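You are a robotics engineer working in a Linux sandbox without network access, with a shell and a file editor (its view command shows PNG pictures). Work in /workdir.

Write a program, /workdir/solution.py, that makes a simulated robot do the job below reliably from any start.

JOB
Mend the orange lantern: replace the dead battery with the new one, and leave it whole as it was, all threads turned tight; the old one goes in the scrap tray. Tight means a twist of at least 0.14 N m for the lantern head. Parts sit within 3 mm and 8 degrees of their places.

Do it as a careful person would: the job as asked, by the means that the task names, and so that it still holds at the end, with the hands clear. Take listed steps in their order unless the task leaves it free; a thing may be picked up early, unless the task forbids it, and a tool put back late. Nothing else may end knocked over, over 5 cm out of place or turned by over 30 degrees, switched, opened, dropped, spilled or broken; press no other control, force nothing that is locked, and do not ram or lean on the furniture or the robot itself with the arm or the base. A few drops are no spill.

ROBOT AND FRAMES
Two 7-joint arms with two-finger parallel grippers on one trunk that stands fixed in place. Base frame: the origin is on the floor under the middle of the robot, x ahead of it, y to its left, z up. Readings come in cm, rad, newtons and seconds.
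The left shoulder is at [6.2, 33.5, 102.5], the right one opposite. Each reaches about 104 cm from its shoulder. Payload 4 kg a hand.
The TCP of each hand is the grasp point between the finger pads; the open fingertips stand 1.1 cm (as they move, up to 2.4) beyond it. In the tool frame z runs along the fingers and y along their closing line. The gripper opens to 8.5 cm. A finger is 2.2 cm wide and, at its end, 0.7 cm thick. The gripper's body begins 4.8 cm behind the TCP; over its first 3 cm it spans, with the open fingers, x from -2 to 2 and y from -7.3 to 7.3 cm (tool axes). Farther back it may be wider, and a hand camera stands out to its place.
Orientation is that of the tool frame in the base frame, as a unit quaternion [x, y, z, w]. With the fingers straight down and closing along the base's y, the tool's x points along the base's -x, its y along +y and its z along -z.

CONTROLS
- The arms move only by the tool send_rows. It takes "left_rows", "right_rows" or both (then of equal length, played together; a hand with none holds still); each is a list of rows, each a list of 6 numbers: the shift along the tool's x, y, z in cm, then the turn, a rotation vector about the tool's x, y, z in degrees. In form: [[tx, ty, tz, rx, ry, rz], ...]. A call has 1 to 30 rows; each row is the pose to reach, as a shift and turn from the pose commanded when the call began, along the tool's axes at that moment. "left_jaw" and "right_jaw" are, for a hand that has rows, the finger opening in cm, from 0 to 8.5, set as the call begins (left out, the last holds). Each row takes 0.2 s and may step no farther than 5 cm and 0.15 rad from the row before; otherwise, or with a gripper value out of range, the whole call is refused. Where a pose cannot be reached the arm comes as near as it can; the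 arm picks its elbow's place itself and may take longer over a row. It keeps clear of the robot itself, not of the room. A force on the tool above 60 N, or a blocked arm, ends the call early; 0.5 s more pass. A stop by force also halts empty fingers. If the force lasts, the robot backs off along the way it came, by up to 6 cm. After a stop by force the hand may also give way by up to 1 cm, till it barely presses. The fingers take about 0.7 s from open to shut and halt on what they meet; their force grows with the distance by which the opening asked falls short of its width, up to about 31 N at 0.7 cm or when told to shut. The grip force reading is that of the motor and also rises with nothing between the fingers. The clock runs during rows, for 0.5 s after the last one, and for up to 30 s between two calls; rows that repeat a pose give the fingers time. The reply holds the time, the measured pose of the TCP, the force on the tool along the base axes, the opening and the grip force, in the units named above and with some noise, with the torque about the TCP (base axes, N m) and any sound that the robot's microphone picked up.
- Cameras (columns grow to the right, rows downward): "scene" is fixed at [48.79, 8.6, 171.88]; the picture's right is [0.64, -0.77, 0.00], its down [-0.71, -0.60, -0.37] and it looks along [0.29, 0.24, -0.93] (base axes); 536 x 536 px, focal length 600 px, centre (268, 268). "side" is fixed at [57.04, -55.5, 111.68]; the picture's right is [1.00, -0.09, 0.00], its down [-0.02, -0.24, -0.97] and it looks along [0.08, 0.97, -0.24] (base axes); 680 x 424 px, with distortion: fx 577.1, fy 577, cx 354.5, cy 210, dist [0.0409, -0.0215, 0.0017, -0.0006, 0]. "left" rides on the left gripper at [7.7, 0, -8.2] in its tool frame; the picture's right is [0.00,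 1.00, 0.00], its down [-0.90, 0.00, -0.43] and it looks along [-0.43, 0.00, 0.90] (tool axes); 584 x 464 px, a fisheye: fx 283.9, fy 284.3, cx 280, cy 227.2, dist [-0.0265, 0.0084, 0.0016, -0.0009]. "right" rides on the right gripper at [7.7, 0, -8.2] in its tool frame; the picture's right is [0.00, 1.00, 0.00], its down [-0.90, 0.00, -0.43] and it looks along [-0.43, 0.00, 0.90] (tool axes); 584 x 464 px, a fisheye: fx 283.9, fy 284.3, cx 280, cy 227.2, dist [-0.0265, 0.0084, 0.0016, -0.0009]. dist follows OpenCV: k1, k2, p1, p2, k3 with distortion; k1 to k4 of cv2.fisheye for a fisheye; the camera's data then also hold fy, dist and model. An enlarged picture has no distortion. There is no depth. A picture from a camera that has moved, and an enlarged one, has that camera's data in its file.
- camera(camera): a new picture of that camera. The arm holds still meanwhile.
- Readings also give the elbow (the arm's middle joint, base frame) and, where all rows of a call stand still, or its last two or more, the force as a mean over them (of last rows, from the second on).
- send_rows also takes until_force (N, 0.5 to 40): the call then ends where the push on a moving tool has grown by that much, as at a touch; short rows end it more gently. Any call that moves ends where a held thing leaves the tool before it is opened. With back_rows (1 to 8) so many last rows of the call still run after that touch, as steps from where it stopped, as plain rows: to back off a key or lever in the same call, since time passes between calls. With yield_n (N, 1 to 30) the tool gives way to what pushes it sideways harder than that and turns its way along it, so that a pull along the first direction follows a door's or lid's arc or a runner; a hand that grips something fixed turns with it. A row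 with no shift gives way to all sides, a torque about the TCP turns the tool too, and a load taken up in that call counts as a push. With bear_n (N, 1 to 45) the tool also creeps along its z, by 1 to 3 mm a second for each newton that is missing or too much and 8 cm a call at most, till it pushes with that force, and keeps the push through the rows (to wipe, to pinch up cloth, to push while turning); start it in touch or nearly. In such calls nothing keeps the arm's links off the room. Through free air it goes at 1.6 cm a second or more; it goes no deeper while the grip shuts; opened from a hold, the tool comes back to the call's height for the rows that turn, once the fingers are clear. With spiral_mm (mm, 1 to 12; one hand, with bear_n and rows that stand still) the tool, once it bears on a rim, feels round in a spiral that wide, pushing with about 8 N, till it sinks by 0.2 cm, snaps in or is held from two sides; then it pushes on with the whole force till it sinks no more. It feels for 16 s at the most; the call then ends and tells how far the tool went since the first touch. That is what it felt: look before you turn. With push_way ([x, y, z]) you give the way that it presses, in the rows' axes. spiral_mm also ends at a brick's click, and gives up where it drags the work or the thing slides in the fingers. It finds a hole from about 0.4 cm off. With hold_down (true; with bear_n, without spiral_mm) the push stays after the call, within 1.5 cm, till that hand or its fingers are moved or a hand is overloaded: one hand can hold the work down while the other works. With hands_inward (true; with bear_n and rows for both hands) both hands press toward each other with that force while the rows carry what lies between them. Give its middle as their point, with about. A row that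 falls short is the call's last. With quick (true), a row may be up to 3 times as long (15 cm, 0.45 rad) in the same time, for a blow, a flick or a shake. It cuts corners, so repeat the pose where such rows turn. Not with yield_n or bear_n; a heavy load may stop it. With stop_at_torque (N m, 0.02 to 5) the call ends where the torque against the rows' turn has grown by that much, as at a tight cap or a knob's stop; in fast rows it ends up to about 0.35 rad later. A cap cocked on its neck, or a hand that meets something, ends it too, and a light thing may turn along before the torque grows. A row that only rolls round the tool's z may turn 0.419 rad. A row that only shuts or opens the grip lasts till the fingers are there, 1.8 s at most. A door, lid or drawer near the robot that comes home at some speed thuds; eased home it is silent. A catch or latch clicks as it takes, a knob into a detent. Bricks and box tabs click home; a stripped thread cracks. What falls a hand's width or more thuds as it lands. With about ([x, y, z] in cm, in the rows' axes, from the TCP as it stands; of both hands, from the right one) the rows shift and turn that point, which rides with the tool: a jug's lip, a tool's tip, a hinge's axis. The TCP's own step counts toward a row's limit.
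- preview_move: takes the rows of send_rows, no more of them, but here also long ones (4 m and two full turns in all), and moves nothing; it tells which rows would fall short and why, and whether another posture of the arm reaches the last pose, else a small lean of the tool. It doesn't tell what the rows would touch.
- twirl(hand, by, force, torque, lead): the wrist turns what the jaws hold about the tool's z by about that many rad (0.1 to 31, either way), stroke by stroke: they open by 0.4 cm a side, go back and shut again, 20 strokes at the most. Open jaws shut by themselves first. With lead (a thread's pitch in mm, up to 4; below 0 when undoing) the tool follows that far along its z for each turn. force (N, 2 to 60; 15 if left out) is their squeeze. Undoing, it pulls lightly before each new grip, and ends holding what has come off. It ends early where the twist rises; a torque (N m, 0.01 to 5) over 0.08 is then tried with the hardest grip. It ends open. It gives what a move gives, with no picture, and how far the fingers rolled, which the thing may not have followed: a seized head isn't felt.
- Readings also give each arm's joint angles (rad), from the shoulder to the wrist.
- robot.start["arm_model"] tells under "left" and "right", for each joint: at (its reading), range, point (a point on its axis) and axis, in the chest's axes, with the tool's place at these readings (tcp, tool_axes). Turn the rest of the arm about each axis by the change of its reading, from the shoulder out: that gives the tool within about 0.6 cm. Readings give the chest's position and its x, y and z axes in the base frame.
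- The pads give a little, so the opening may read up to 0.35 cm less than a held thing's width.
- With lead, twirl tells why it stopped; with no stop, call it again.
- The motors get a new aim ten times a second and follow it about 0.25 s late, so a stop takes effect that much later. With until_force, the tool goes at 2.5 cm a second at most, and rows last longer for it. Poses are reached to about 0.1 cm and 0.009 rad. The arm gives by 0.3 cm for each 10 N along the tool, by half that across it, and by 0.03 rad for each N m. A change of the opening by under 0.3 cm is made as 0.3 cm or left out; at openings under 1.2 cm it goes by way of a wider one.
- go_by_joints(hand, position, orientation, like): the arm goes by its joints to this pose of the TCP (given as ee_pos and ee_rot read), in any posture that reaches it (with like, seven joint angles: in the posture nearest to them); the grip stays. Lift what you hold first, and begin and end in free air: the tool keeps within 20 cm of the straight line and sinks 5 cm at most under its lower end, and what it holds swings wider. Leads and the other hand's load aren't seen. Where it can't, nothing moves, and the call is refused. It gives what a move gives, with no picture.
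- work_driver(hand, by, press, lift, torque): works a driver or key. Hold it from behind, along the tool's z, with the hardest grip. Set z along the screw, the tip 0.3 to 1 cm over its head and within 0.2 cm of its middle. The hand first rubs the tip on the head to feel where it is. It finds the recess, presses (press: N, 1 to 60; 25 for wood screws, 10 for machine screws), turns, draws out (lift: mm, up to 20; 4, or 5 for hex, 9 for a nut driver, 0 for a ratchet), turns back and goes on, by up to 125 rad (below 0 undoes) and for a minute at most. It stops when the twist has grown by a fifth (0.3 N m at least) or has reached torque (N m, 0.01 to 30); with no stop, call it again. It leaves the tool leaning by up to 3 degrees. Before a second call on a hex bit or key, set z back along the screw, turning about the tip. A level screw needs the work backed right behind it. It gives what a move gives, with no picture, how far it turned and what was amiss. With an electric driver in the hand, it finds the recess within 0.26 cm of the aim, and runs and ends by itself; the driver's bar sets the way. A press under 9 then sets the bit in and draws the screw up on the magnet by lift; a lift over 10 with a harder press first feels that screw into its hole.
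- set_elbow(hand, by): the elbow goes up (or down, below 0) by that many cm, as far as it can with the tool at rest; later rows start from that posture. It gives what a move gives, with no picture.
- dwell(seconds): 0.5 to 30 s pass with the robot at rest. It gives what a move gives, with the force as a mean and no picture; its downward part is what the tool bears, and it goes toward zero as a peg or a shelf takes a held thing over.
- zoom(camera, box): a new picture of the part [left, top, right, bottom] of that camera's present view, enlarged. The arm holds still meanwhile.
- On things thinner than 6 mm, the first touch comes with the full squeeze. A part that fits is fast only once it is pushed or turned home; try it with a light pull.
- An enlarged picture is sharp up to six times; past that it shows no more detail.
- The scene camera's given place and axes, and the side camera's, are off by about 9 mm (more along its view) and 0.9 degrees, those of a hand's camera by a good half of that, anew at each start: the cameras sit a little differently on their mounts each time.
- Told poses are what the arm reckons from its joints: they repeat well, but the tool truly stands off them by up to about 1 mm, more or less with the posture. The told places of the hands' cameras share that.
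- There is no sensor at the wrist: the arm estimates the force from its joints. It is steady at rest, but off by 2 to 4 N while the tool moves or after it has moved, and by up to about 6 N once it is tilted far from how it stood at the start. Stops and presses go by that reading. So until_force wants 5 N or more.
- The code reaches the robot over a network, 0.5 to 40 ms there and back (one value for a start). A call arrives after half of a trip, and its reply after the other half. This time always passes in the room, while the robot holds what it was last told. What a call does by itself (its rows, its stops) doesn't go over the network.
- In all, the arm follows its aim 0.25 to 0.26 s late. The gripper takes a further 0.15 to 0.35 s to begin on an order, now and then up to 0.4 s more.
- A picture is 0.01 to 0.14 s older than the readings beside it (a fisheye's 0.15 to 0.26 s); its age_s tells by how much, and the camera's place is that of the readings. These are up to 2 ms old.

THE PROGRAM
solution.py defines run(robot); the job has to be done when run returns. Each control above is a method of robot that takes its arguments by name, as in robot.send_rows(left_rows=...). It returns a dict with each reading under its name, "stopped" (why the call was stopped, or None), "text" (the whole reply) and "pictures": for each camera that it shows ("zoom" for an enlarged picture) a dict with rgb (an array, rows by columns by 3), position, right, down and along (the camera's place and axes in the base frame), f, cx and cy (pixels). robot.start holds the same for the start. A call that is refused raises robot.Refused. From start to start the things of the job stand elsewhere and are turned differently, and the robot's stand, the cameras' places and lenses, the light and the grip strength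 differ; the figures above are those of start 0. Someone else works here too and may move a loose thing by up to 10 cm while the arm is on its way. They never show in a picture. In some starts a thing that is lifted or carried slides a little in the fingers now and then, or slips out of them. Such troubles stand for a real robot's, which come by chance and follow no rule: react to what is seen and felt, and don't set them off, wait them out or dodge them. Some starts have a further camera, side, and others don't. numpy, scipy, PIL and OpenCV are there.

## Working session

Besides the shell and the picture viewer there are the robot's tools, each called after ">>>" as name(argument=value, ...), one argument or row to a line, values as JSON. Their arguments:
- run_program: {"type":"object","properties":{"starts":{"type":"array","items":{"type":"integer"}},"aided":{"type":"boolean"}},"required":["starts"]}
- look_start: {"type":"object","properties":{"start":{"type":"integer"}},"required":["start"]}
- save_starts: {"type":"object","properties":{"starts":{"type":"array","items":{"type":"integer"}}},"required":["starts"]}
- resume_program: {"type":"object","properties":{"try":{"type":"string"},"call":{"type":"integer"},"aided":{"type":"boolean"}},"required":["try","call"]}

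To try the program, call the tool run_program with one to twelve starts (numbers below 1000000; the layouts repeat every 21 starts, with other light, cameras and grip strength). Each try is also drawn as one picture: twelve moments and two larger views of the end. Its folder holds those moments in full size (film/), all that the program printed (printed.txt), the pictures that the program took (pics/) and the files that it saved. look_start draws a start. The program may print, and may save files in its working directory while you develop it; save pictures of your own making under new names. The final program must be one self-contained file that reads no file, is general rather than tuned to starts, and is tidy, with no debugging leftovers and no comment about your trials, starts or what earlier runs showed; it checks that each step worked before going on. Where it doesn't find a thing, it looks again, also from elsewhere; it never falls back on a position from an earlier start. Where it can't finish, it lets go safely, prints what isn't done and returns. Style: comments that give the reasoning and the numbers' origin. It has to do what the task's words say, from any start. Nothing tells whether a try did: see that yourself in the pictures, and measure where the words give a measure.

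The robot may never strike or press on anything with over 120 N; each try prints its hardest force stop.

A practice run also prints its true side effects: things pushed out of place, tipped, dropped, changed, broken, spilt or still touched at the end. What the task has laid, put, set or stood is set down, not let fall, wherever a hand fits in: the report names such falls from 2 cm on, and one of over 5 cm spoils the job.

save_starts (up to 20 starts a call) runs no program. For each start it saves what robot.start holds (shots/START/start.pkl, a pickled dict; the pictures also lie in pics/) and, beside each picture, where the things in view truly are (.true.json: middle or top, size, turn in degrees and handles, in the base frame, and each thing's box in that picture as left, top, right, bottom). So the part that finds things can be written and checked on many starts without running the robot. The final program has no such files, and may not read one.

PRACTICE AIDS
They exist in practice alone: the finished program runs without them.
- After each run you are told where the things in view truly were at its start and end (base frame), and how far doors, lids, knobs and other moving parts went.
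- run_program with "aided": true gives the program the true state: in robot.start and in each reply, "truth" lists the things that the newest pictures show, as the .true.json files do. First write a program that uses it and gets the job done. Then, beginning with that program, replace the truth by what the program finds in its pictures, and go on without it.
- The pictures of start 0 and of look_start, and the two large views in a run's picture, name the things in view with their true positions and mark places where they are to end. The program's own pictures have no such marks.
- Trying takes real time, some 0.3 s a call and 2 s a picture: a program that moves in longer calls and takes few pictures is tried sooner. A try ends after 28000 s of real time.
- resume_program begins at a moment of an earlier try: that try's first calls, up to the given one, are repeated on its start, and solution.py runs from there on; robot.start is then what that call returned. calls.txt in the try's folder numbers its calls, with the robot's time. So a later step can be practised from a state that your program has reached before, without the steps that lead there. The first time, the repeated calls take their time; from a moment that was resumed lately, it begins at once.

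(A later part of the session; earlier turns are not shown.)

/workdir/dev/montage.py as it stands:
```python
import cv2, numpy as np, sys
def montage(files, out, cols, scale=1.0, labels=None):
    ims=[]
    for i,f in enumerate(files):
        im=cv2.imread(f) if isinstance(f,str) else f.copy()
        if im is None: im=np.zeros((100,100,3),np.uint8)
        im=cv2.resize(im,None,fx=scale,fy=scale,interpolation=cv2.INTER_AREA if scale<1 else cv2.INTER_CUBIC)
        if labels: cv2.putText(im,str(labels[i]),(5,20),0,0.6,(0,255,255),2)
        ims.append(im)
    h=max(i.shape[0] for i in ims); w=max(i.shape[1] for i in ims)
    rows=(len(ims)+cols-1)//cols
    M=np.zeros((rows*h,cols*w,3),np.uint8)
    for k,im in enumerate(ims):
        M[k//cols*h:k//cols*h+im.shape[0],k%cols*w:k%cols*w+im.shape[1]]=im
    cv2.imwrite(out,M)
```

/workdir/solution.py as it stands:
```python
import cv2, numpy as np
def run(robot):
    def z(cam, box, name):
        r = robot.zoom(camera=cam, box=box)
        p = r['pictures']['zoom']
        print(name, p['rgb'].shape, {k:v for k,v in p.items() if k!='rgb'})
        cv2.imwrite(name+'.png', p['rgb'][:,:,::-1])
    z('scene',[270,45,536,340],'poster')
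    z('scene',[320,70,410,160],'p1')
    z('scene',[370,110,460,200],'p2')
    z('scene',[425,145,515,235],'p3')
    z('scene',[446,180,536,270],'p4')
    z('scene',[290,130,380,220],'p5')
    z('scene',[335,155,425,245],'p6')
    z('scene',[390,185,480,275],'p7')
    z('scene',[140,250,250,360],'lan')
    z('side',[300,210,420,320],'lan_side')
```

>>> run_program(
  starts=[0],
  aided=true,
)

```text
start 0: the program ran to its end; ended at 1 s after 10 calls; force stops 0; side effects: none; picture: runs/002_start0/film.png
truly, at the start (base frame, cm): lantern body middle [68.7, 36.7, 76.9], turned -90.0 degrees; new battery middle [59.9, 41.2, 77.1], turned -86.0 degrees; reflector cup middle [68.7, 36.7, 83.3], turned -90.0 degrees; thick lens middle [68.7, 36.7, 85.0], turned -90.0 degrees; lantern head middle [68.7, 36.7, 82.5], turned -90.0 degrees; scrap tray inside top [81.2, 21.0, 74.4], turned -90.0 degrees; duster middle [63.8, 8.0, 75.6], its own corners [[55.3, 17.1, 74.6], [53.4, -1.1, 74.5], [74.4, -1.0, 74.5], [74.6, 17.1, 74.5]], 54% lying open; rag dish middle [64.0, 8.0, 75.1], turned -90.0 degrees
truly, at the end (base frame, cm): lantern body middle [68.7, 36.7, 76.9], turned -90.0 degrees; new battery middle [59.9, 41.2, 77.1], turned -86.0 degrees; reflector cup middle [68.7, 36.7, 83.3], turned -90.0 degrees; thick lens middle [68.7, 36.7, 85.0], turned -90.0 degrees; lantern head middle [68.7, 36.7, 82.5], turned -90.0 degrees; scrap tray inside top [81.2, 21.0, 74.4], turned -90.0 degrees; duster middle [63.8, 8.0, 75.6], its own corners [[55.3, 17.1, 74.6], [53.4, -1.1, 74.5], [74.4, -1.0, 74.5], [74.6, 17.1, 74.5]], 54% lying open; rag dish middle [64.0, 8.0, 75.1], turned -90.0 degrees
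6, 536, 3) {'position': array([ 48.79,   8.6 , 171.88]), 'right': array([ 0.644, -0.765,  0.   ]), 'down': array([-0.7092, -0.597 , -0.3749]), 'along': array([ 0.2868,  0.2415, -0.927 ]), 'f': 1089.5, 'cx': 49.1, 'cy': 405.2, 'age_s': 0.082}
p1 (536, 536, 3) {'position': array([ 48.79,   8.6 , 171.88]), 'right': array([ 0.644, -0.765,  0.   ]), 'down': array([-0.7092, -0.597 , -0.3749]), 'along': array([ 0.2868,  0.2415, -0.927 ]), 'f': 3571.2, 'cx': -309.7, 'cy': 1179.2, 'age_s': 0.066}
p2 (536, 536, 3) {'position': array([ 48.79,   8.6 , 171.88]), 'right': array([ 0.644, -0.765,  0.   ]), 'down': array([-0.7092, -0.597 , -0.3749]), 'along': array([ 0.2868,  0.2415, -0.927 ]), 'f': 3571.2, 'cx': -607.5, 'cy': 941.0, 'age_s': 0.116}
p3 (536, 536, 3) {'position': array([ 48.79,   8.6 , 171.88]), 'right': array([ 0.644, -0.765,  0.   ]), 'down': array([-0.7092, -0.597 , -0.3749]), 'along': array([ 0.2868,  0.2415, -0.927 ]), 'f': 3571.2, 'cx': -935.0, 'cy': 732.5, 'age_s': 0.099}
p4 (536, 536, 3) {'position': array([ 48.79,   8.6 , 171.88]), 'right': array([ 0.644, -0.765,  0.   ]), 'down': array([-0.7092, -0.597 , -0.3749]), 'along': array([ 0.2868,  0.2415, -0.927 ]), 'f': 3571.2, 'cx': -1060.1, 'cy': 524.1, 'age_s': 0.082}
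p5 (536, 536, 3) {'position': array([ 48.79,   8.6 , 171.88]), 'right': array([ 0.644, -0.765,  0.   ]), 'down': array([-0.7092, -0.597 , -0.3749]), 'along': array([ 0.2868,  0.2415, -0.927 ]), 'f': 3571.2, 'cx': -131.0, 'cy': 821.9, 'age_s': 0.075}
p6 (536, 536, 3) {'position': array([ 48.79,   8.6 , 171.88]), 'right': array([ 0.644, -0.765,  0.   ]), 'down': array([-0.7092, -0.597 , -0.3749]), 'along': array([ 0.2868,  0.2415, -0.927 ]), 'f': 3571.2, 'cx': -399.0, 'cy': 673.0, 'age_s': 0.125}
p7 (536, 536, 3) {'position': array([ 48.79,   8.6 , 171.88]), 'right': array([ 0.644, -0.765,  0.   ]), 'down': array([-0.7092, -0.597 , -0.3749]), 'along': array([ 0.2868,  0.2415, -0.927 ]), 'f': 3571.2, 'cx': -726.6, 'cy': 494.3, 'age_s': 0.109}
lan (536, 536, 3) {'position': array([ 48.79,   8.6 , 171.88]), 'right': array([ 0.644, -0.765,  0.   ]), 'down': array([-0.7092, -0.597 , -0.3749]), 'along': array([ 0.2868,  0.2415, -0.927 ]), 'f': 2921.9, 'cx': 623.7, 'cy': 87.7, 'age_s': 0.082}
lan_side (423, 680, 3) {'position': array([ 57.04, -55.5 , 111.68]), 'right': array([ 0.9962, -0.087 ,  0.    ]), 'down': array([-0.0209, -0.2393, -0.9707]), 'along': array([ 0.0845,  0.967 , -0.2402]), 'f': 2226.9, 'cx': 318.7, 'cy': -0.1, 'age_s': 0.089}
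```

```bash
cd /workdir; ls -R runs/002_start0 | head -60; python3 -c "
import sys; sys.path.insert(0,'dev')
from montage import montage
d='runs/002_start0/'
montage([d+n+'.png' for n in ['p1','p2','p3','p4','p5','p6','p7','lan','lan_side']],'dev/m1.png',3,1.0)
"
```

```text
runs/002_start0:
calls.txt
film
film.png
lan.png
lan_side.png
p1.png
p2.png
p3.png
p4.png
p5.png
p6.png
p7.png
pics
poster.png
printed.txt
solution.py

runs/002_start0/film:
00_0s.png
01_0s.png
02_0s.png
03_0s.png
04_0s.png
05_0s.png
06_1s.png
07_1s.png
08_1s.png
09_1s.png
10_1s.png
11_1s.png

runs/002_start0/pics:
000_left.json
000_left.png
000_right.json
000_right.png
000_scene.json
000_scene.png
000_side.json
000_side.png
001_zoom.json
001_zoom.png
002_zoom.json
002_zoom.png
003_zoom.json
003_zoom.png
004_zoom.json
004_zoom.png
005_zoom.json
005_zoom.png
006_zoom.json
006_zoom.png
007_zoom.json
007_zoom.png
008_zoom.json
008_zoom.png
009_zoom.json
009_zoom.png
010_zoom.json
```

View /workdir/dev/m1.png

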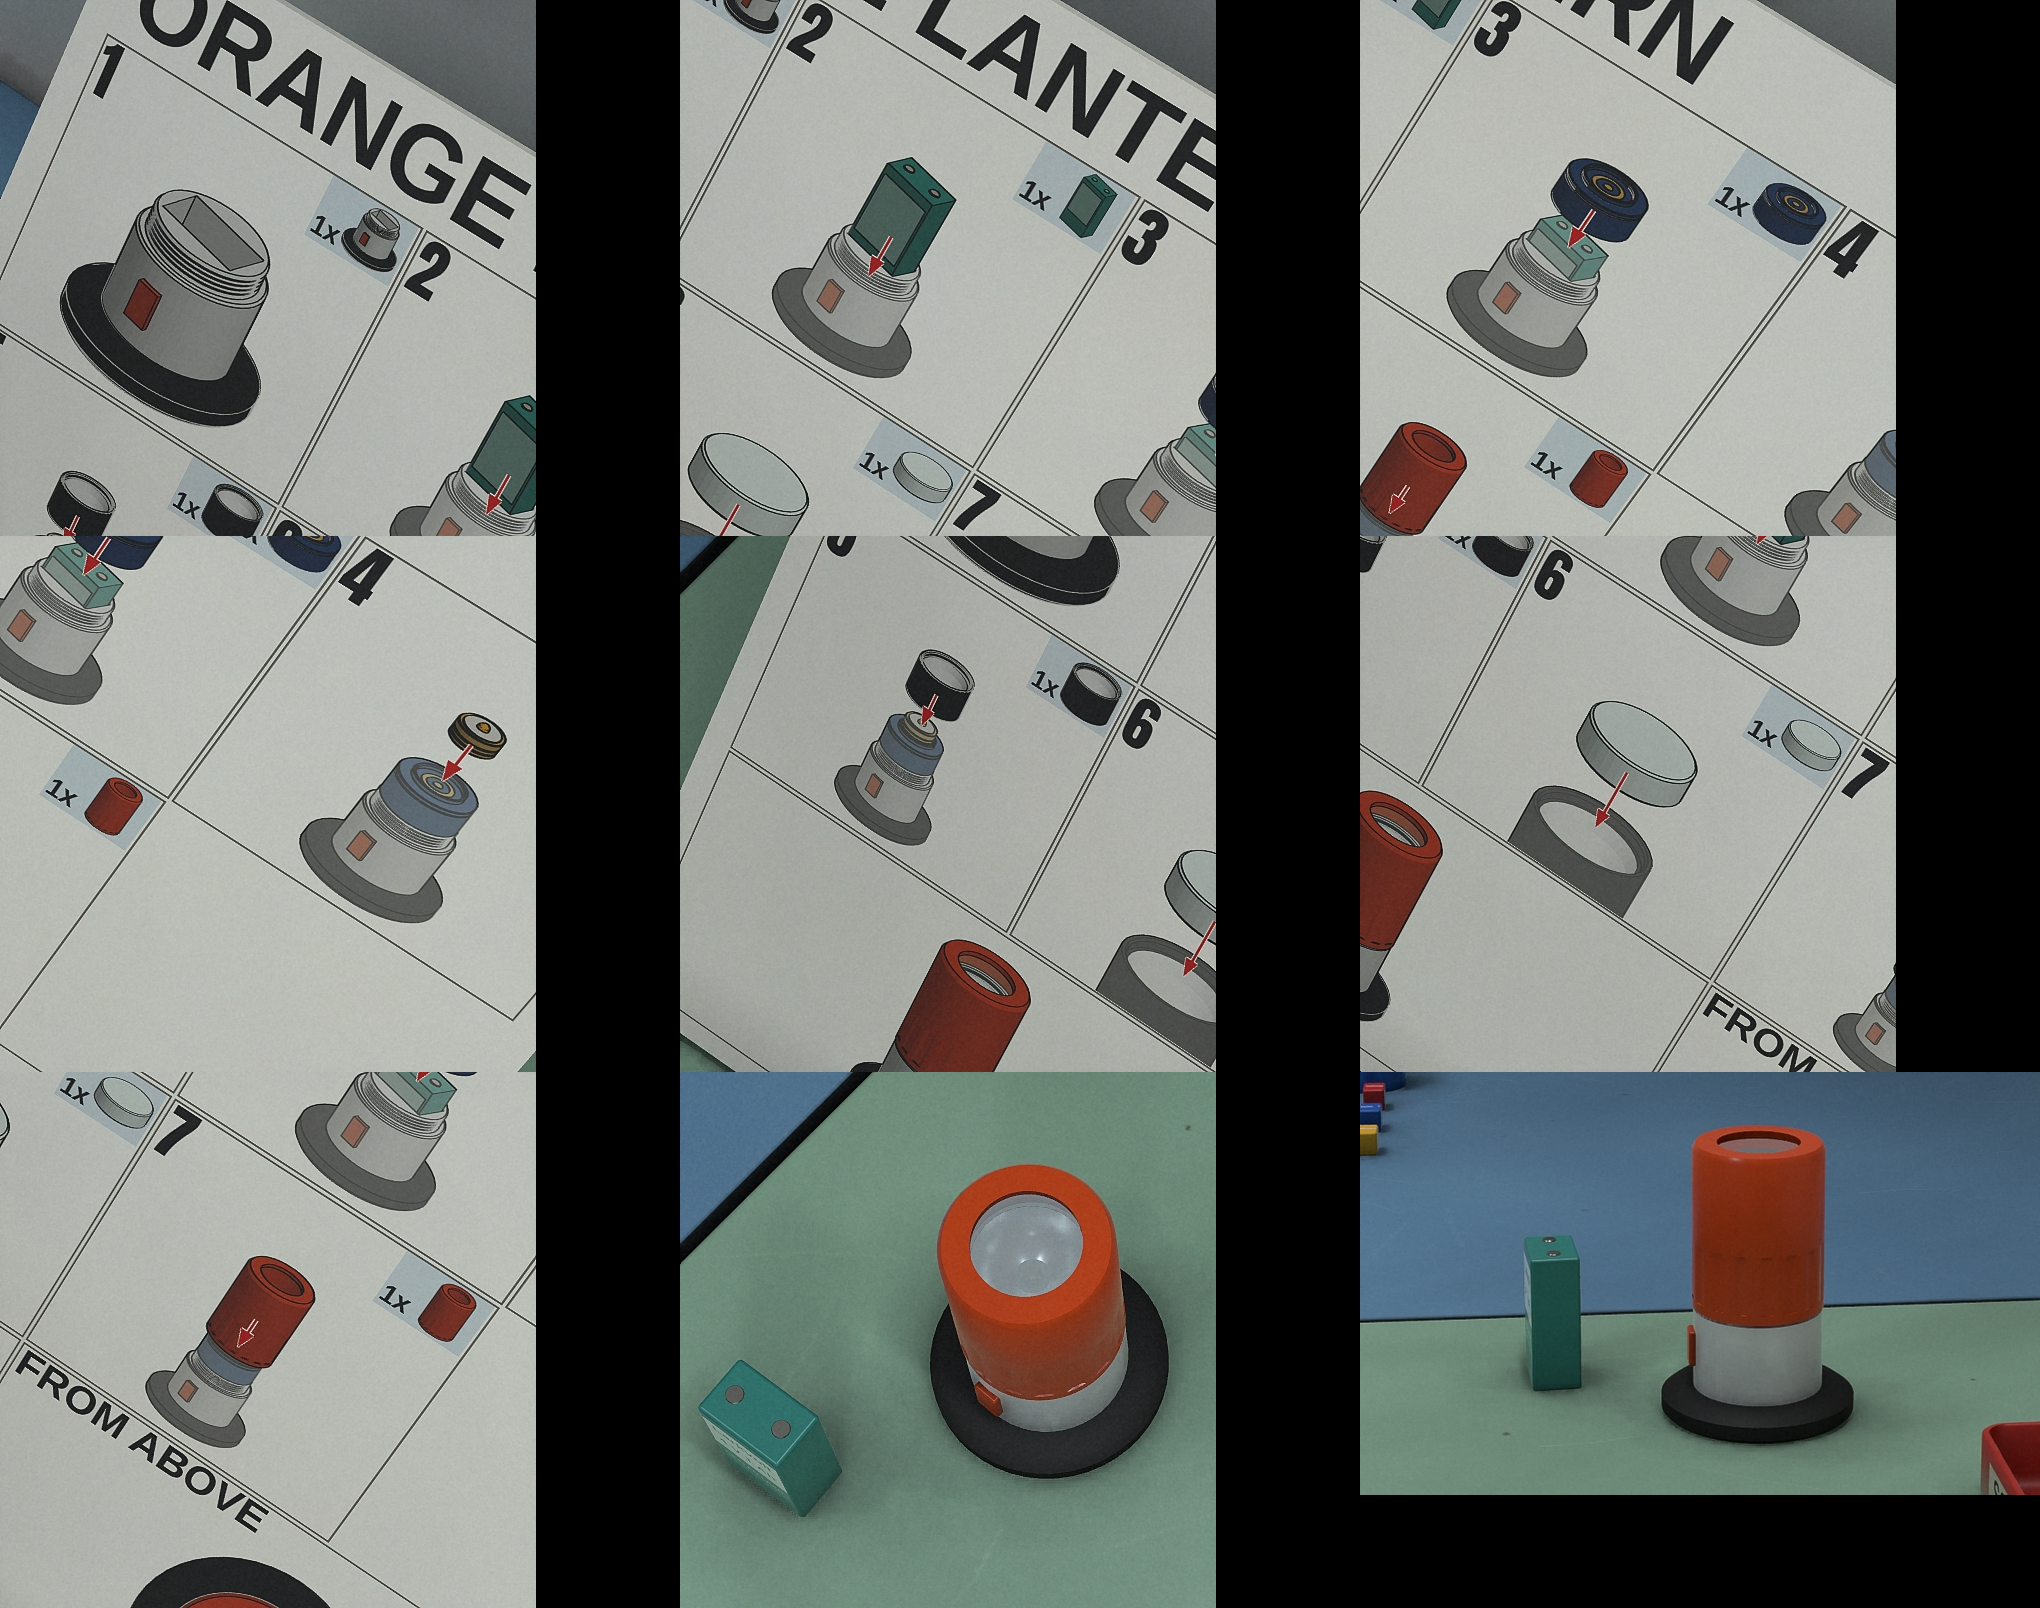

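```bash
cd /workdir; cat > dev/base.py <<'E'
import cv2, numpy as np, math, pickle
from scipy.spatial.transform import Rotation as Rot
np.set_printoptions(precision=3, suppress=True, linewidth=160)

def down(yaw):
    """tool straight down; yaw (deg) about base z from the rest pose"""
    return Rot.from_euler('z', yaw, degrees=True) * Rot.from_quat([0, 1, 0, 0])

class Arm:
    def __init__(s, robot, side):
        s.robot, s.side, s.r = robot, side, robot.start
        s.truth = {}
        s.take(robot.start)
    def take(s, r):
        if s.side + '_ee_pos' in r: s.r = r
        for t in (r.get('truth') or []):
            s.truth[t['name']] = t
        return r
    @property
    def p(s): return np.array(s.r[s.side + '_ee_pos'], float)
    @property
    def R(s): return Rot.from_quat(s.r[s.side + '_ee_rot'])
    @property
    def yaw(s):
        x = s.R.apply([-1, 0, 0]); return math.degrees(math.atan2(x[1], x[0]))
    @property
    def gap(s): return s.r[s.side + '_finger_gap']
    @property
    def F(s): return np.array(s.r[s.side + '_force'])
    @property
    def T(s): return np.array(s.r[s.side + '_torque'])
    @property
    def q(s): return np.array(s.r[s.side + '_joint angles'])
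    def rows(s, rows, jaw=None, **kw):
        a = {s.side + '_rows': [[float(v) for v in r] for r in rows]}
        if jaw is not None: a[s.side + '_jaw'] = float(jaw)
        return s.take(s.robot.send_rows(**a, **kw))
    def move(s, p, R=None, step=3.0, jaw=None, hold=0, **kw):
        R = s.R if R is None else R
        while True:
            d = s.R.inv().apply(np.asarray(p, float) - s.p)
            w = (s.R.inv() * R).as_rotvec(degrees=True)
            n = max(1, math.ceil(np.linalg.norm(d) / step), math.ceil(np.linalg.norm(w) / 8))
            m = min(n, 30 - hold)
            rows = [np.r_[d, w] * (k + 1) / n for k in range(m)]
            r = s.rows(rows + [rows[-1]] * hold, jaw, **kw)
            if m == n or r['stopped']: return r
    def jaw(s, w, n=1):
        return s.rows([[0] * 6] * n, w)
    def show(s, tag):
        print(f"[{tag}] t={s.r['time']:.1f} p={s.p} yaw={s.yaw:.1f} gap={s.gap} gf={s.r[s.side+'_grasp_force']} F={s.F} T={s.T} q7={s.q[6]:.2f} stop={s.r['stopped']}")
    def extra(s):
        keys = ('time', 'left_', 'right_', 'chest')
        print('   ', ' | '.join(l for l in s.r['text'].split('\n') if not l.startswith(keys)))
    def pic(s, cam=None):
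        cam = cam or s.side
        return s.take(s.robot.camera(camera=cam))['pictures'][cam]
    def zoom(s, box, cam=None):
        return s.take(s.robot.zoom(camera=cam or s.side, box=[int(b) for b in box]))['pictures']['zoom']
    def tr(s, *names):
        for n, t in s.truth.items():
            if not names and ('duster' in n or 'dish' in n or 'holder' in n): continue
            if not names or n in names:
                print('     ', n, t.get('centre', t.get('top')), t.get('size'), 'yaw', t.get('yaw'), 'tilt', t.get('tilt'), t.get('foot_top_z'))

def save(p, name):
    cv2.imwrite(name + '.png', p['rgb'][:, :, ::-1])
E
cat > dev/mk.sh <<'E'
#!/bin/bash
# joins the given parts to solution.py
cd /workdir; cat "$@" > solution.py
E
chmod +x dev/mk.sh
cat > dev/e1.py <<'E'

def run(robot):
    a = Arm(robot, 'left')
    c = np.array(a.truth['lantern head']['centre'])
    a.move([c[0], c[1], 96], down(0)); a.show('above'); print(a.r['text']); print(a.r.keys(), list(a.r.get('pictures', {})))
    a.move([c[0], c[1], 96], down(0)); a.show('above2')
    save(a.pic(), 'above'); a.show('pic'); print(a.r.keys())
    save(a.zoom([200,150,360,300]), 'abovez')
    a.move([c[0], c[1], 83.5], down(0)); a.show('at')
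    save(a.pic(), 'at')
    save(a.zoom([270,150,480,330],'side'), 'at_side')
    a.jaw(0); a.show('grip'); a.extra()
    save(a.pic(), 'grip')
    save(a.zoom([270,150,480,330],'side'), 'grip_side')
    a.tr()
    for k in range(3):
        a.rows([[0,0,0,0,0,-3*(i+1)] for i in range(5)]); a.show('turn'); a.extra()
        a.pic('side'); a.tr('lantern body','lantern head')
E
dev/mk.sh dev/base.py dev/e1.py
```

```text
(no output)
```

>>> run_program(
  starts=[0],
  aided=true,
)

```text
start 0: the program ran to its end; ended at 12 s after 16 calls; force stops 0; side effects: hl head is still touched; picture: runs/003_start0/film.png
truly, at the start (base frame, cm): lantern body middle [68.7, 36.7, 76.9], turned -90.0 degrees; new battery middle [59.9, 41.2, 77.1], turned -86.0 degrees; reflector cup middle [68.7, 36.7, 83.3], turned -90.0 degrees; thick lens middle [68.7, 36.7, 85.0], turned -90.0 degrees; lantern head middle [68.7, 36.7, 82.5], turned -90.0 degrees; scrap tray inside top [81.2, 21.0, 74.4], turned -90.0 degrees; duster middle [63.8, 8.0, 75.6], its own corners [[55.3, 17.1, 74.6], [53.4, -1.1, 74.5], [74.4, -1.0, 74.5], [74.6, 17.1, 74.5]], 54% lying open; rag dish middle [64.0, 8.0, 75.1], turned -90.0 degrees
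truly, at the end (base frame, cm): lantern body middle [68.6, 36.9, 76.9], turned -57.0 degrees; new battery middle [59.9, 41.2, 77.1], turned -86.0 degrees; reflector cup middle [68.6, 36.8, 83.3], turned -57.0 degrees; thick lens middle [68.6, 36.8, 85.1], turned -57.0 degrees; lantern head middle [68.6, 36.8, 82.5], turned -56.0 degrees; scrap tray inside top [81.2, 21.0, 74.4], turned -90.0 degrees; scrap tray middle [81.2, 21.0, 75.5], turned -90.0 degrees; duster middle [63.8, 8.0, 75.6], its own corners [[55.3, 17.1, 74.6], [53.4, -1.1, 74.5], [74.4, -1.0, 74.5], [74.6, 17.1, 74.5]], 54% lying open; rag dish middle [64.0, 8.0, 75.1], turned -90.0 degrees; lantern leaflet middle [101.7, 21.4, 87.3], turned -88.0 degrees
_ee_rot', 'right_force', 'right_torque', 'right_finger_gap', 'right_grasp_force', 'right_joint angles', 'right_elbow', "left joints allow a turn about the tool's z of", 'chest position', 'chest axes', 'truth', 'pictures'])
[at] t=5.4 p=[68.63 36.73 83.55] yaw=-0.1 gap=8.52 gf=0.1 F=[-0.1 -0.2  0.9] T=[-0.06  0.01 -0.07] q7=-2.73 stop=None
[grip] t=7.3 p=[68.61 36.7  83.57] yaw=0.2 gap=5.68 gf=30.2 F=[-0.5 -2.6  0.6] T=[-0.13  0.06 -0.07] q7=-2.73 stop=None
    left joints allow a turn about the tool's z of: [6.283, -0.349]
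      lantern body [68.7, 36.7, 76.9] [8.4, 8.4, 5.8] yaw -90.0 tilt 0 [74.0, 79.8]
      new battery [59.9, 41.2, 77.1] [3.5, 2.2, 6.2] yaw -86.0 tilt 0 [74.0, 80.2]
      reflector cup [68.7, 36.7, 83.3] [4.7, 4.7, 3.0] yaw -90.0 tilt 0 [81.8, 84.8]
      thick lens [68.7, 36.7, 85.1] [4.1, 4.1, 1.3] yaw -90.0 tilt 0 [84.4, 85.7]
      lantern head [68.7, 36.7, 82.5] [5.7, 5.7, 7.2] yaw -90.0 tilt 0 [78.8, 86.1]
      scrap tray inside [81.2, 21.0, 74.4] [11.4, 9.4] yaw -90.0 tilt None None
      scrap tray [81.2, 21.0, 75.5] [12.0, 10.0, 3.0] yaw -90.0 tilt 0 [74.0, 77.0]
      lantern leaflet [101.7, 21.4, 87.3] [42.0, 19.3, 26.5] yaw -88.0 tilt 0 [74.0, 100.5]
      light puck [68.7, 36.7, 82.6] [2.8, 2.8, 1.5] yaw -90.0 tilt 0 [81.8, 83.3]
[turn] t=9.0 p=[68.63 36.72 83.56] yaw=14.9 gap=5.68 gf=30.3 F=[ 0.2 -0.4  1.2] T=[-0.15 -0.1  -0.13] q7=-2.97 stop=None
    left joints allow a turn about the tool's z of: [6.283, -0.175]
      lantern body [68.7, 36.7, 76.9] [8.4, 8.4, 5.8] yaw -76.0 tilt 0 [74.0, 79.8]
      lantern head [68.7, 36.8, 82.5] [5.7, 5.7, 7.2] yaw -75.0 tilt 0 [78.8, 86.1]
[turn] t=10.6 p=[68.53 36.82 83.57] yaw=30.5 gap=5.68 gf=30.6 F=[-3.1  1.8  2.4] T=[-0.08  0.01 -0.01] q7=-3.06 stop=None
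    left joints allow a turn about the tool's z of: [6.283, 0.0]
      lantern body [68.6, 36.9, 76.9] [8.4, 8.4, 5.8] yaw -61.0 tilt 0 [74.0, 79.8]
      lantern head [68.6, 36.9, 82.5] [5.7, 5.7, 7.2] yaw -60.0 tilt 0 [78.8, 86.1]
[turn] t=11.8 p=[68.6  36.76 83.59] yaw=34.4 gap=5.68 gf=30.6 F=[-0.4  3.4  2.5] T=[-0.12 -0.06  0.05] q7=-3.06 stop=None
    left hand out of reach, approached as far as the arm can: row 3 (row 3: joint 7 at its end (1 is at the shoulder); short by 0.2 cm and 0.087 rad) | left joints allow a turn about the tool's z of: [6.109, 0.0]
      lantern body [68.6, 36.9, 76.9] [8.4, 8.4, 5.8] yaw -57.0 tilt 0 [74.0, 79.8]
      lantern head [68.6, 36.8, 82.5] [5.7, 5.7, 7.2] yaw -56.0 tilt 0 [78.8, 86.1]
```

```bash
cd /workdir; d=runs/003_start0; head -40 $d/printed.txt; cat $d/calls.txt; python3 -c "
import sys; sys.path.insert(0,'dev')
from montage import montage
d='$d/'
montage([d+n+'.png' for n in ['above','abovez','at','at_side','grip','grip_side']],'dev/m1.png',3,1.0)
"
```

```text
[above] t=3.0 p=[68.65 36.76 95.92] yaw=0.0 gap=8.52 gf=0.0 F=[-1.9  1.1  1.4] T=[-0.23 -0.19  0.02] q7=-2.80 stop=None
time: 3.0
left_ee_pos: [68.65, 36.76, 95.92]
left_ee_rot: [0.0, 1.0, 0.002, -0.002]
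left_force: [-1.9, 1.1, 1.4]
left_torque: [-0.23, -0.19, 0.02]
left_finger_gap: 8.52
left_grasp_force: 0.0
left_joint angles: [0.209, 0.911, 0.766, 0.85, -0.576, 1.55, -2.803]
left_elbow: [38.91, 26.69, 127.91]
right_ee_pos: [37.64, 0.01, 103.72]
right_ee_rot: [0.001, 1.0, 0.001, 0.001]
right_force: [0.8, -0.7, -0.4]
right_torque: [0.09, 0.12, -0.02]
right_finger_gap: 8.52
right_grasp_force: 0.1
right_joint angles: [0.761, 0.368, -0.063, 1.431, 0.024, 1.34, 2.316]
right_elbow: [17.3, -23.0, 141.79]
left joints allow a turn about the tool's z of: [6.283, -0.349]
chest position: [-0.01, -0.0, 102.5]
chest axes: [[1.0, 0.0, 0.0], [0.0, 1.0, 0.0], [0.0, 0.0, 1.0]]
dict_keys(['stopped', 'text', 'time', 'left_ee_pos', 'left_ee_rot', 'left_force', 'left_torque', 'left_finger_gap', 'left_grasp_force', 'left_joint angles', 'left_elbow', 'right_ee_pos', 'right_ee_rot', 'right_force', 'right_torque', 'right_finger_gap', 'right_grasp_force', 'right_joint angles', 'right_elbow', "left joints allow a turn about the tool's z of", 'chest position', 'chest axes', 'truth', 'pictures']) []
[above2] t=3.7 p=[68.77 36.66 96.06] yaw=-0.1 gap=8.52 gf=0.0 F=[-1.6  1.   0.6] T=[-0.15 -0.19 -0.05] q7=-2.80 stop=None
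[pic] t=3.7 p=[68.77 36.66 96.06] yaw=-0.1 gap=8.52 gf=0.0 F=[-1.6  1.   0.6] T=[-0.15 -0.19 -0.05] q7=-2.80 stop=None
dict_keys(['stopped', 'text', 'time', 'left_ee_pos', 'left_ee_rot', 'left_force', 'left_torque', 'left_finger_gap', 'left_grasp_force', 'left_joint angles', 'left_elbow', 'right_ee_pos', 'right_ee_rot', 'right_force', 'right_torque', 'right_finger_gap', 'right_grasp_force', 'right_joint angles', 'right_elbow', "left joints allow a turn about the tool's z of", 'chest position', 'chest axes', 'truth', 'pictures'])
[at] t=5.4 p=[68.63 36.73 83.55] yaw=-0.1 gap=8.52 gf=0.1 F=[-0.1 -0.2  0.9] T=[-0.06  0.01 -0.07] q7=-2.73 stop=None
[grip] t=7.3 p=[68.61 36.7  83.57] yaw=0.2 gap=5.68 gf=30.2 F=[-0.5 -2.6  0.6] T=[-0.13  0.06 -0.07] q7=-2.73 stop=None
    left joints allow a turn about the tool's z of: [6.283, -0.349]
      lantern body [68.7, 36.7, 76.9] [8.4, 8.4, 5.8] yaw -90.0 tilt 0 [74.0, 79.8]
      new battery [59.9, 41.2, 77.1] [3.5, 2.2, 6.2] yaw -86.0 tilt 0 [74.0, 80.2]
      reflector cup [68.7, 36.7, 83.3] [4.7, 4.7, 3.0] yaw -90.0 tilt 0 [81.8, 84.8]
      thick lens [68.7, 36.7, 85.1] [4.1, 4.1, 1.3] yaw -90.0 tilt 0 [84.4, 85.7]
      lantern head [68.7, 36.7, 82.5] [5.7, 5.7, 7.2] yaw -90.0 tilt 0 [78.8, 86.1]
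      scrap tray inside [81.2, 21.0, 74.4] [11.4, 9.4] yaw -90.0 tilt None None
      scrap tray [81.2, 21.0, 75.5] [12.0, 10.0, 3.0] yaw -90.0 tilt 0 [74.0, 77.0]
      lantern leaflet [101.7, 21.4, 87.3] [42.0, 19.3, 26.5] yaw -88.0 tilt 0 [74.0, 100.5]
      light puck [68.7, 36.7, 82.6] [2.8, 2.8, 1.5] yaw -90.0 tilt 0 [81.8, 83.3]
[turn] t=9.0 p=[68.63 36.72 83.56] yaw=14.9 gap=5.68 gf=30.3 F=[ 0.2 -0.4  1.2] T=[-0.15 -0.1  -0.13] q7=-2.97 stop=None
    left joints allow a turn about the tool's z of: [6.283, -0.175]
      lantern body [68.7, 36.7, 76.9] [8.4, 8.4, 5.8] yaw -76.0 tilt 0 [74.0, 79.8]
1 3.0 s send_rows
2 3.7 s send_rows
3 3.8 s camera
4 3.8 s zoom
5 5.4 s send_rows
6 5.4 s camera
7 5.5 s zoom
8 7.3 s send_rows
9 7.4 s camera
10 7.4 s zoom
11 9.0 s send_rows
12 9.0 s camera
13 10.6 s send_rows
14 10.6 s camera
15 11.8 s send_rows
16 11.8 s camera
```

View /workdir/dev/m1.png

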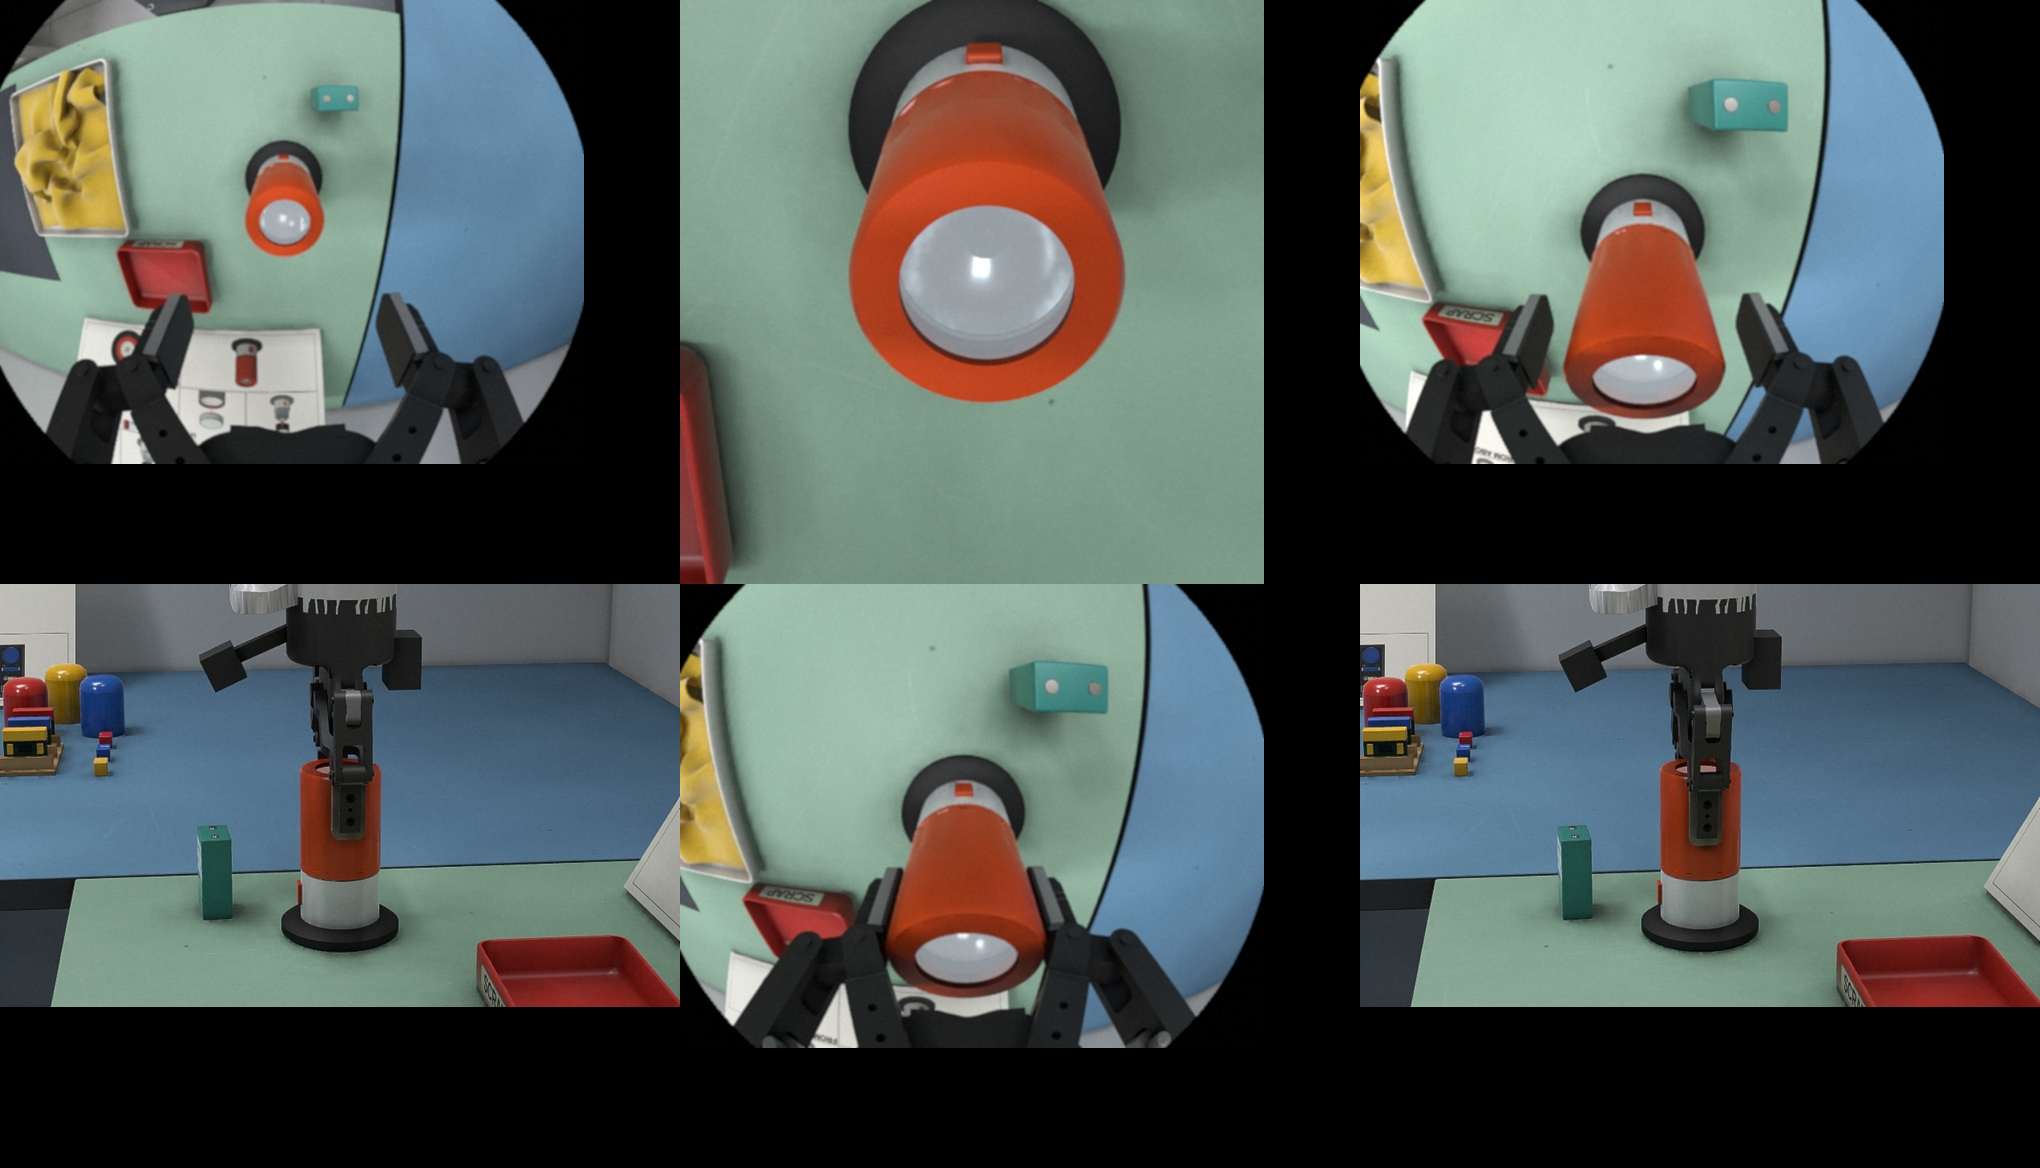

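```bash
cd /workdir; cat > dev/e1.py <<'E'

def run(robot):
    a = Arm(robot, 'left')
    c = np.array(a.truth['lantern head']['centre'])
    a.move([c[0], c[1], 96], down(-90)); a.show('above')
    a.move([c[0], c[1], 83.5], down(-180)); a.show('at')
    a.jaw(0); a.show('grip'); a.extra()
    def look():
        a.pic('side'); a.tr('lantern body','lantern head')
    a.rows([[0]*6]*5, bear_n=15); a.show('bear'); a.extra(); look()
    for k in range(4):
        a.rows([[0]*6]*4+[[0,0,0,0,0,-3*(i+1)] for i in range(10)], bear_n=15); a.show('turn'); a.extra(); look()
    for k in range(2):
        a.rows([[0,0,-0.002*i,0,0,-3*(i+1)] for i in range(10)]); a.show('turn free'); a.extra(); look()
    for k in range(6):
        a.take(robot.twirl(hand='left', by=-3.14, lead=-2, force=15)); a.show('twirl'); a.extra(); look()
        if a.gap < 5.9: break
    save(a.zoom([270,150,480,330],'side'), 'grip_side')
E
dev/mk.sh dev/base.py dev/e1.py
```

```text
(no output)
```

>>> run_program(
  starts=[0],
  aided=true,
)

```text
start 0: the program ran to its end; ended at 154 s after 30 calls; force stops 0; side effects: hl head is still touched; picture: runs/004_start0/film.png
truly, at the start (base frame, cm): lantern body middle [68.7, 36.7, 76.9], turned -90.0 degrees; new battery middle [59.9, 41.2, 77.1], turned -86.0 degrees; reflector cup middle [68.7, 36.7, 83.3], turned -90.0 degrees; thick lens middle [68.7, 36.7, 85.0], turned -90.0 degrees; lantern head middle [68.7, 36.7, 82.5], turned -90.0 degrees; scrap tray inside top [81.2, 21.0, 74.4], turned -90.0 degrees; duster middle [63.8, 8.0, 75.6], its own corners [[55.3, 17.1, 74.6], [53.4, -1.1, 74.5], [74.4, -1.0, 74.5], [74.6, 17.1, 74.5]], 54% lying open; rag dish middle [64.0, 8.0, 75.1], turned -90.0 degrees
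truly, at the end (base frame, cm): lantern body middle [68.6, 37.5, 76.9], turned -38.0 degrees; new battery middle [59.9, 41.2, 77.1], turned -86.0 degrees; reflector cup middle [68.6, 37.5, 83.3], turned -38.0 degrees; thick lens middle [68.6, 37.5, 85.0], turned -38.0 degrees; lantern head middle [68.6, 37.5, 83.6], turned 89.0 degrees; scrap tray inside top [81.2, 21.0, 74.4], turned -90.0 degrees; scrap tray middle [81.2, 21.0, 75.5], turned -90.0 degrees; duster middle [63.8, 8.0, 75.6], its own corners [[55.3, 17.1, 74.6], [53.4, -1.1, 74.5], [74.4, -1.0, 74.5], [74.6, 17.1, 74.5]], 54% lying open; rag dish middle [64.0, 8.0, 75.1], turned -90.0 degrees; lantern leaflet middle [101.7, 21.4, 87.3], turned -88.0 degrees
ad [68.8, 36.7, 82.5] [5.7, 5.7, 7.2] yaw 60.0 tilt 0 [78.9, 86.2]
[turn free] t=28.0 p=[68.85 36.68 83.54] yaw=-0.1 gap=5.68 gf=30.5 F=[-3.2  0.  14.2] T=[-0.2  -0.19 -0.1 ] q7=-2.71 stop=None
    left joints allow a turn about the tool's z of: [6.283, -0.349]
      lantern body [68.8, 36.7, 76.9] [8.4, 8.4, 5.8] yaw -89.0 tilt 0 [74.0, 79.8]
      lantern head [68.8, 36.7, 82.6] [5.7, 5.7, 7.2] yaw 89.0 tilt 0 [78.9, 86.2]
[twirl] t=49.1 p=[68.77 36.79 83.64] yaw=0.6 gap=7.09 gf=0.1 F=[-0.5  0.5  1.5] T=[-0.18 -0.01 -0.12] q7=-2.73 stop=None
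    fingers rolled: -3.142 | strokes: 2
      lantern body [68.8, 36.8, 76.9] [8.4, 8.4, 5.8] yaw -76.0 tilt 0 [74.0, 79.8]
      lantern head [68.8, 36.8, 82.7] [5.7, 5.7, 7.2] yaw -90.0 tilt 0 [79.0, 86.3]
[twirl] t=70.2 p=[68.62 36.88 83.76] yaw=0.7 gap=7.09 gf=0.0 F=[-2.  -0.6  1.1] T=[ 0.1  -0.22 -0.09] q7=-2.74 stop=None
    fingers rolled: -3.142 | strokes: 2
      lantern body [68.7, 36.9, 76.9] [8.4, 8.4, 5.8] yaw -73.0 tilt 0 [74.0, 79.8]
      lantern head [68.7, 36.9, 82.8] [5.7, 5.7, 7.2] yaw 90.0 tilt 0 [79.1, 86.4]
[twirl] t=91.9 p=[68.58 37.2  83.91] yaw=0.7 gap=7.09 gf=0.0 F=[-1.5  0.2  1.1] T=[-0.05 -0.13 -0.14] q7=-2.74 stop=None
    fingers rolled: -3.142 | strokes: 2
      lantern body [68.5, 37.2, 76.9] [8.4, 8.4, 5.8] yaw -66.0 tilt 0 [74.0, 79.8]
      lantern head [68.5, 37.2, 82.9] [5.7, 5.7, 7.2] yaw -90.0 tilt 0 [79.2, 86.5]
[twirl] t=113.1 p=[68.66 37.34 84.06] yaw=0.6 gap=7.09 gf=0.1 F=[-0.5  0.   1. ] T=[ 0.03 -0.07 -0.04] q7=-2.74 stop=None
    fingers rolled: -3.142 | strokes: 2
      lantern body [68.8, 37.3, 76.9] [8.4, 8.4, 5.8] yaw -47.0 tilt 0 [74.0, 79.8]
      lantern head [68.8, 37.3, 82.9] [5.7, 5.7, 7.2] yaw 90.0 tilt 0 [79.3, 86.6]
[twirl] t=134.6 p=[68.73 37.44 84.21] yaw=0.5 gap=7.09 gf=0.0 F=[-0.8  0.   1.3] T=[ 0.01 -0.09 -0.01] q7=-2.75 stop=None
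    fingers rolled: -3.142 | strokes: 2
      lantern body [68.6, 37.5, 76.9] [8.4, 8.4, 5.8] yaw -38.0 tilt 0 [74.0, 79.8]
      lantern head [68.6, 37.5, 83.0] [5.7, 5.7, 7.2] yaw -91.0 tilt 0 [79.4, 86.7]
[twirl] t=153.7 p=[68.54 37.43 84.87] yaw=0.5 gap=5.68 gf=31.3 F=[-0.4  1.   0. ] T=[-0.11 -0.04 -0.1 ] q7=-2.75 stop=it has come off its thread and is still held
    fingers rolled: -3.142 | strokes: 2 | stopped: it has come off its thread and is still held
      lantern body [68.6, 37.5, 76.9] [8.4, 8.4, 5.8] yaw -38.0 tilt 0 [74.0, 79.8]
      lantern head [68.6, 37.5, 83.6] [5.7, 5.7, 7.2] yaw 89.0 tilt 0 [80.0, 87.2]
```

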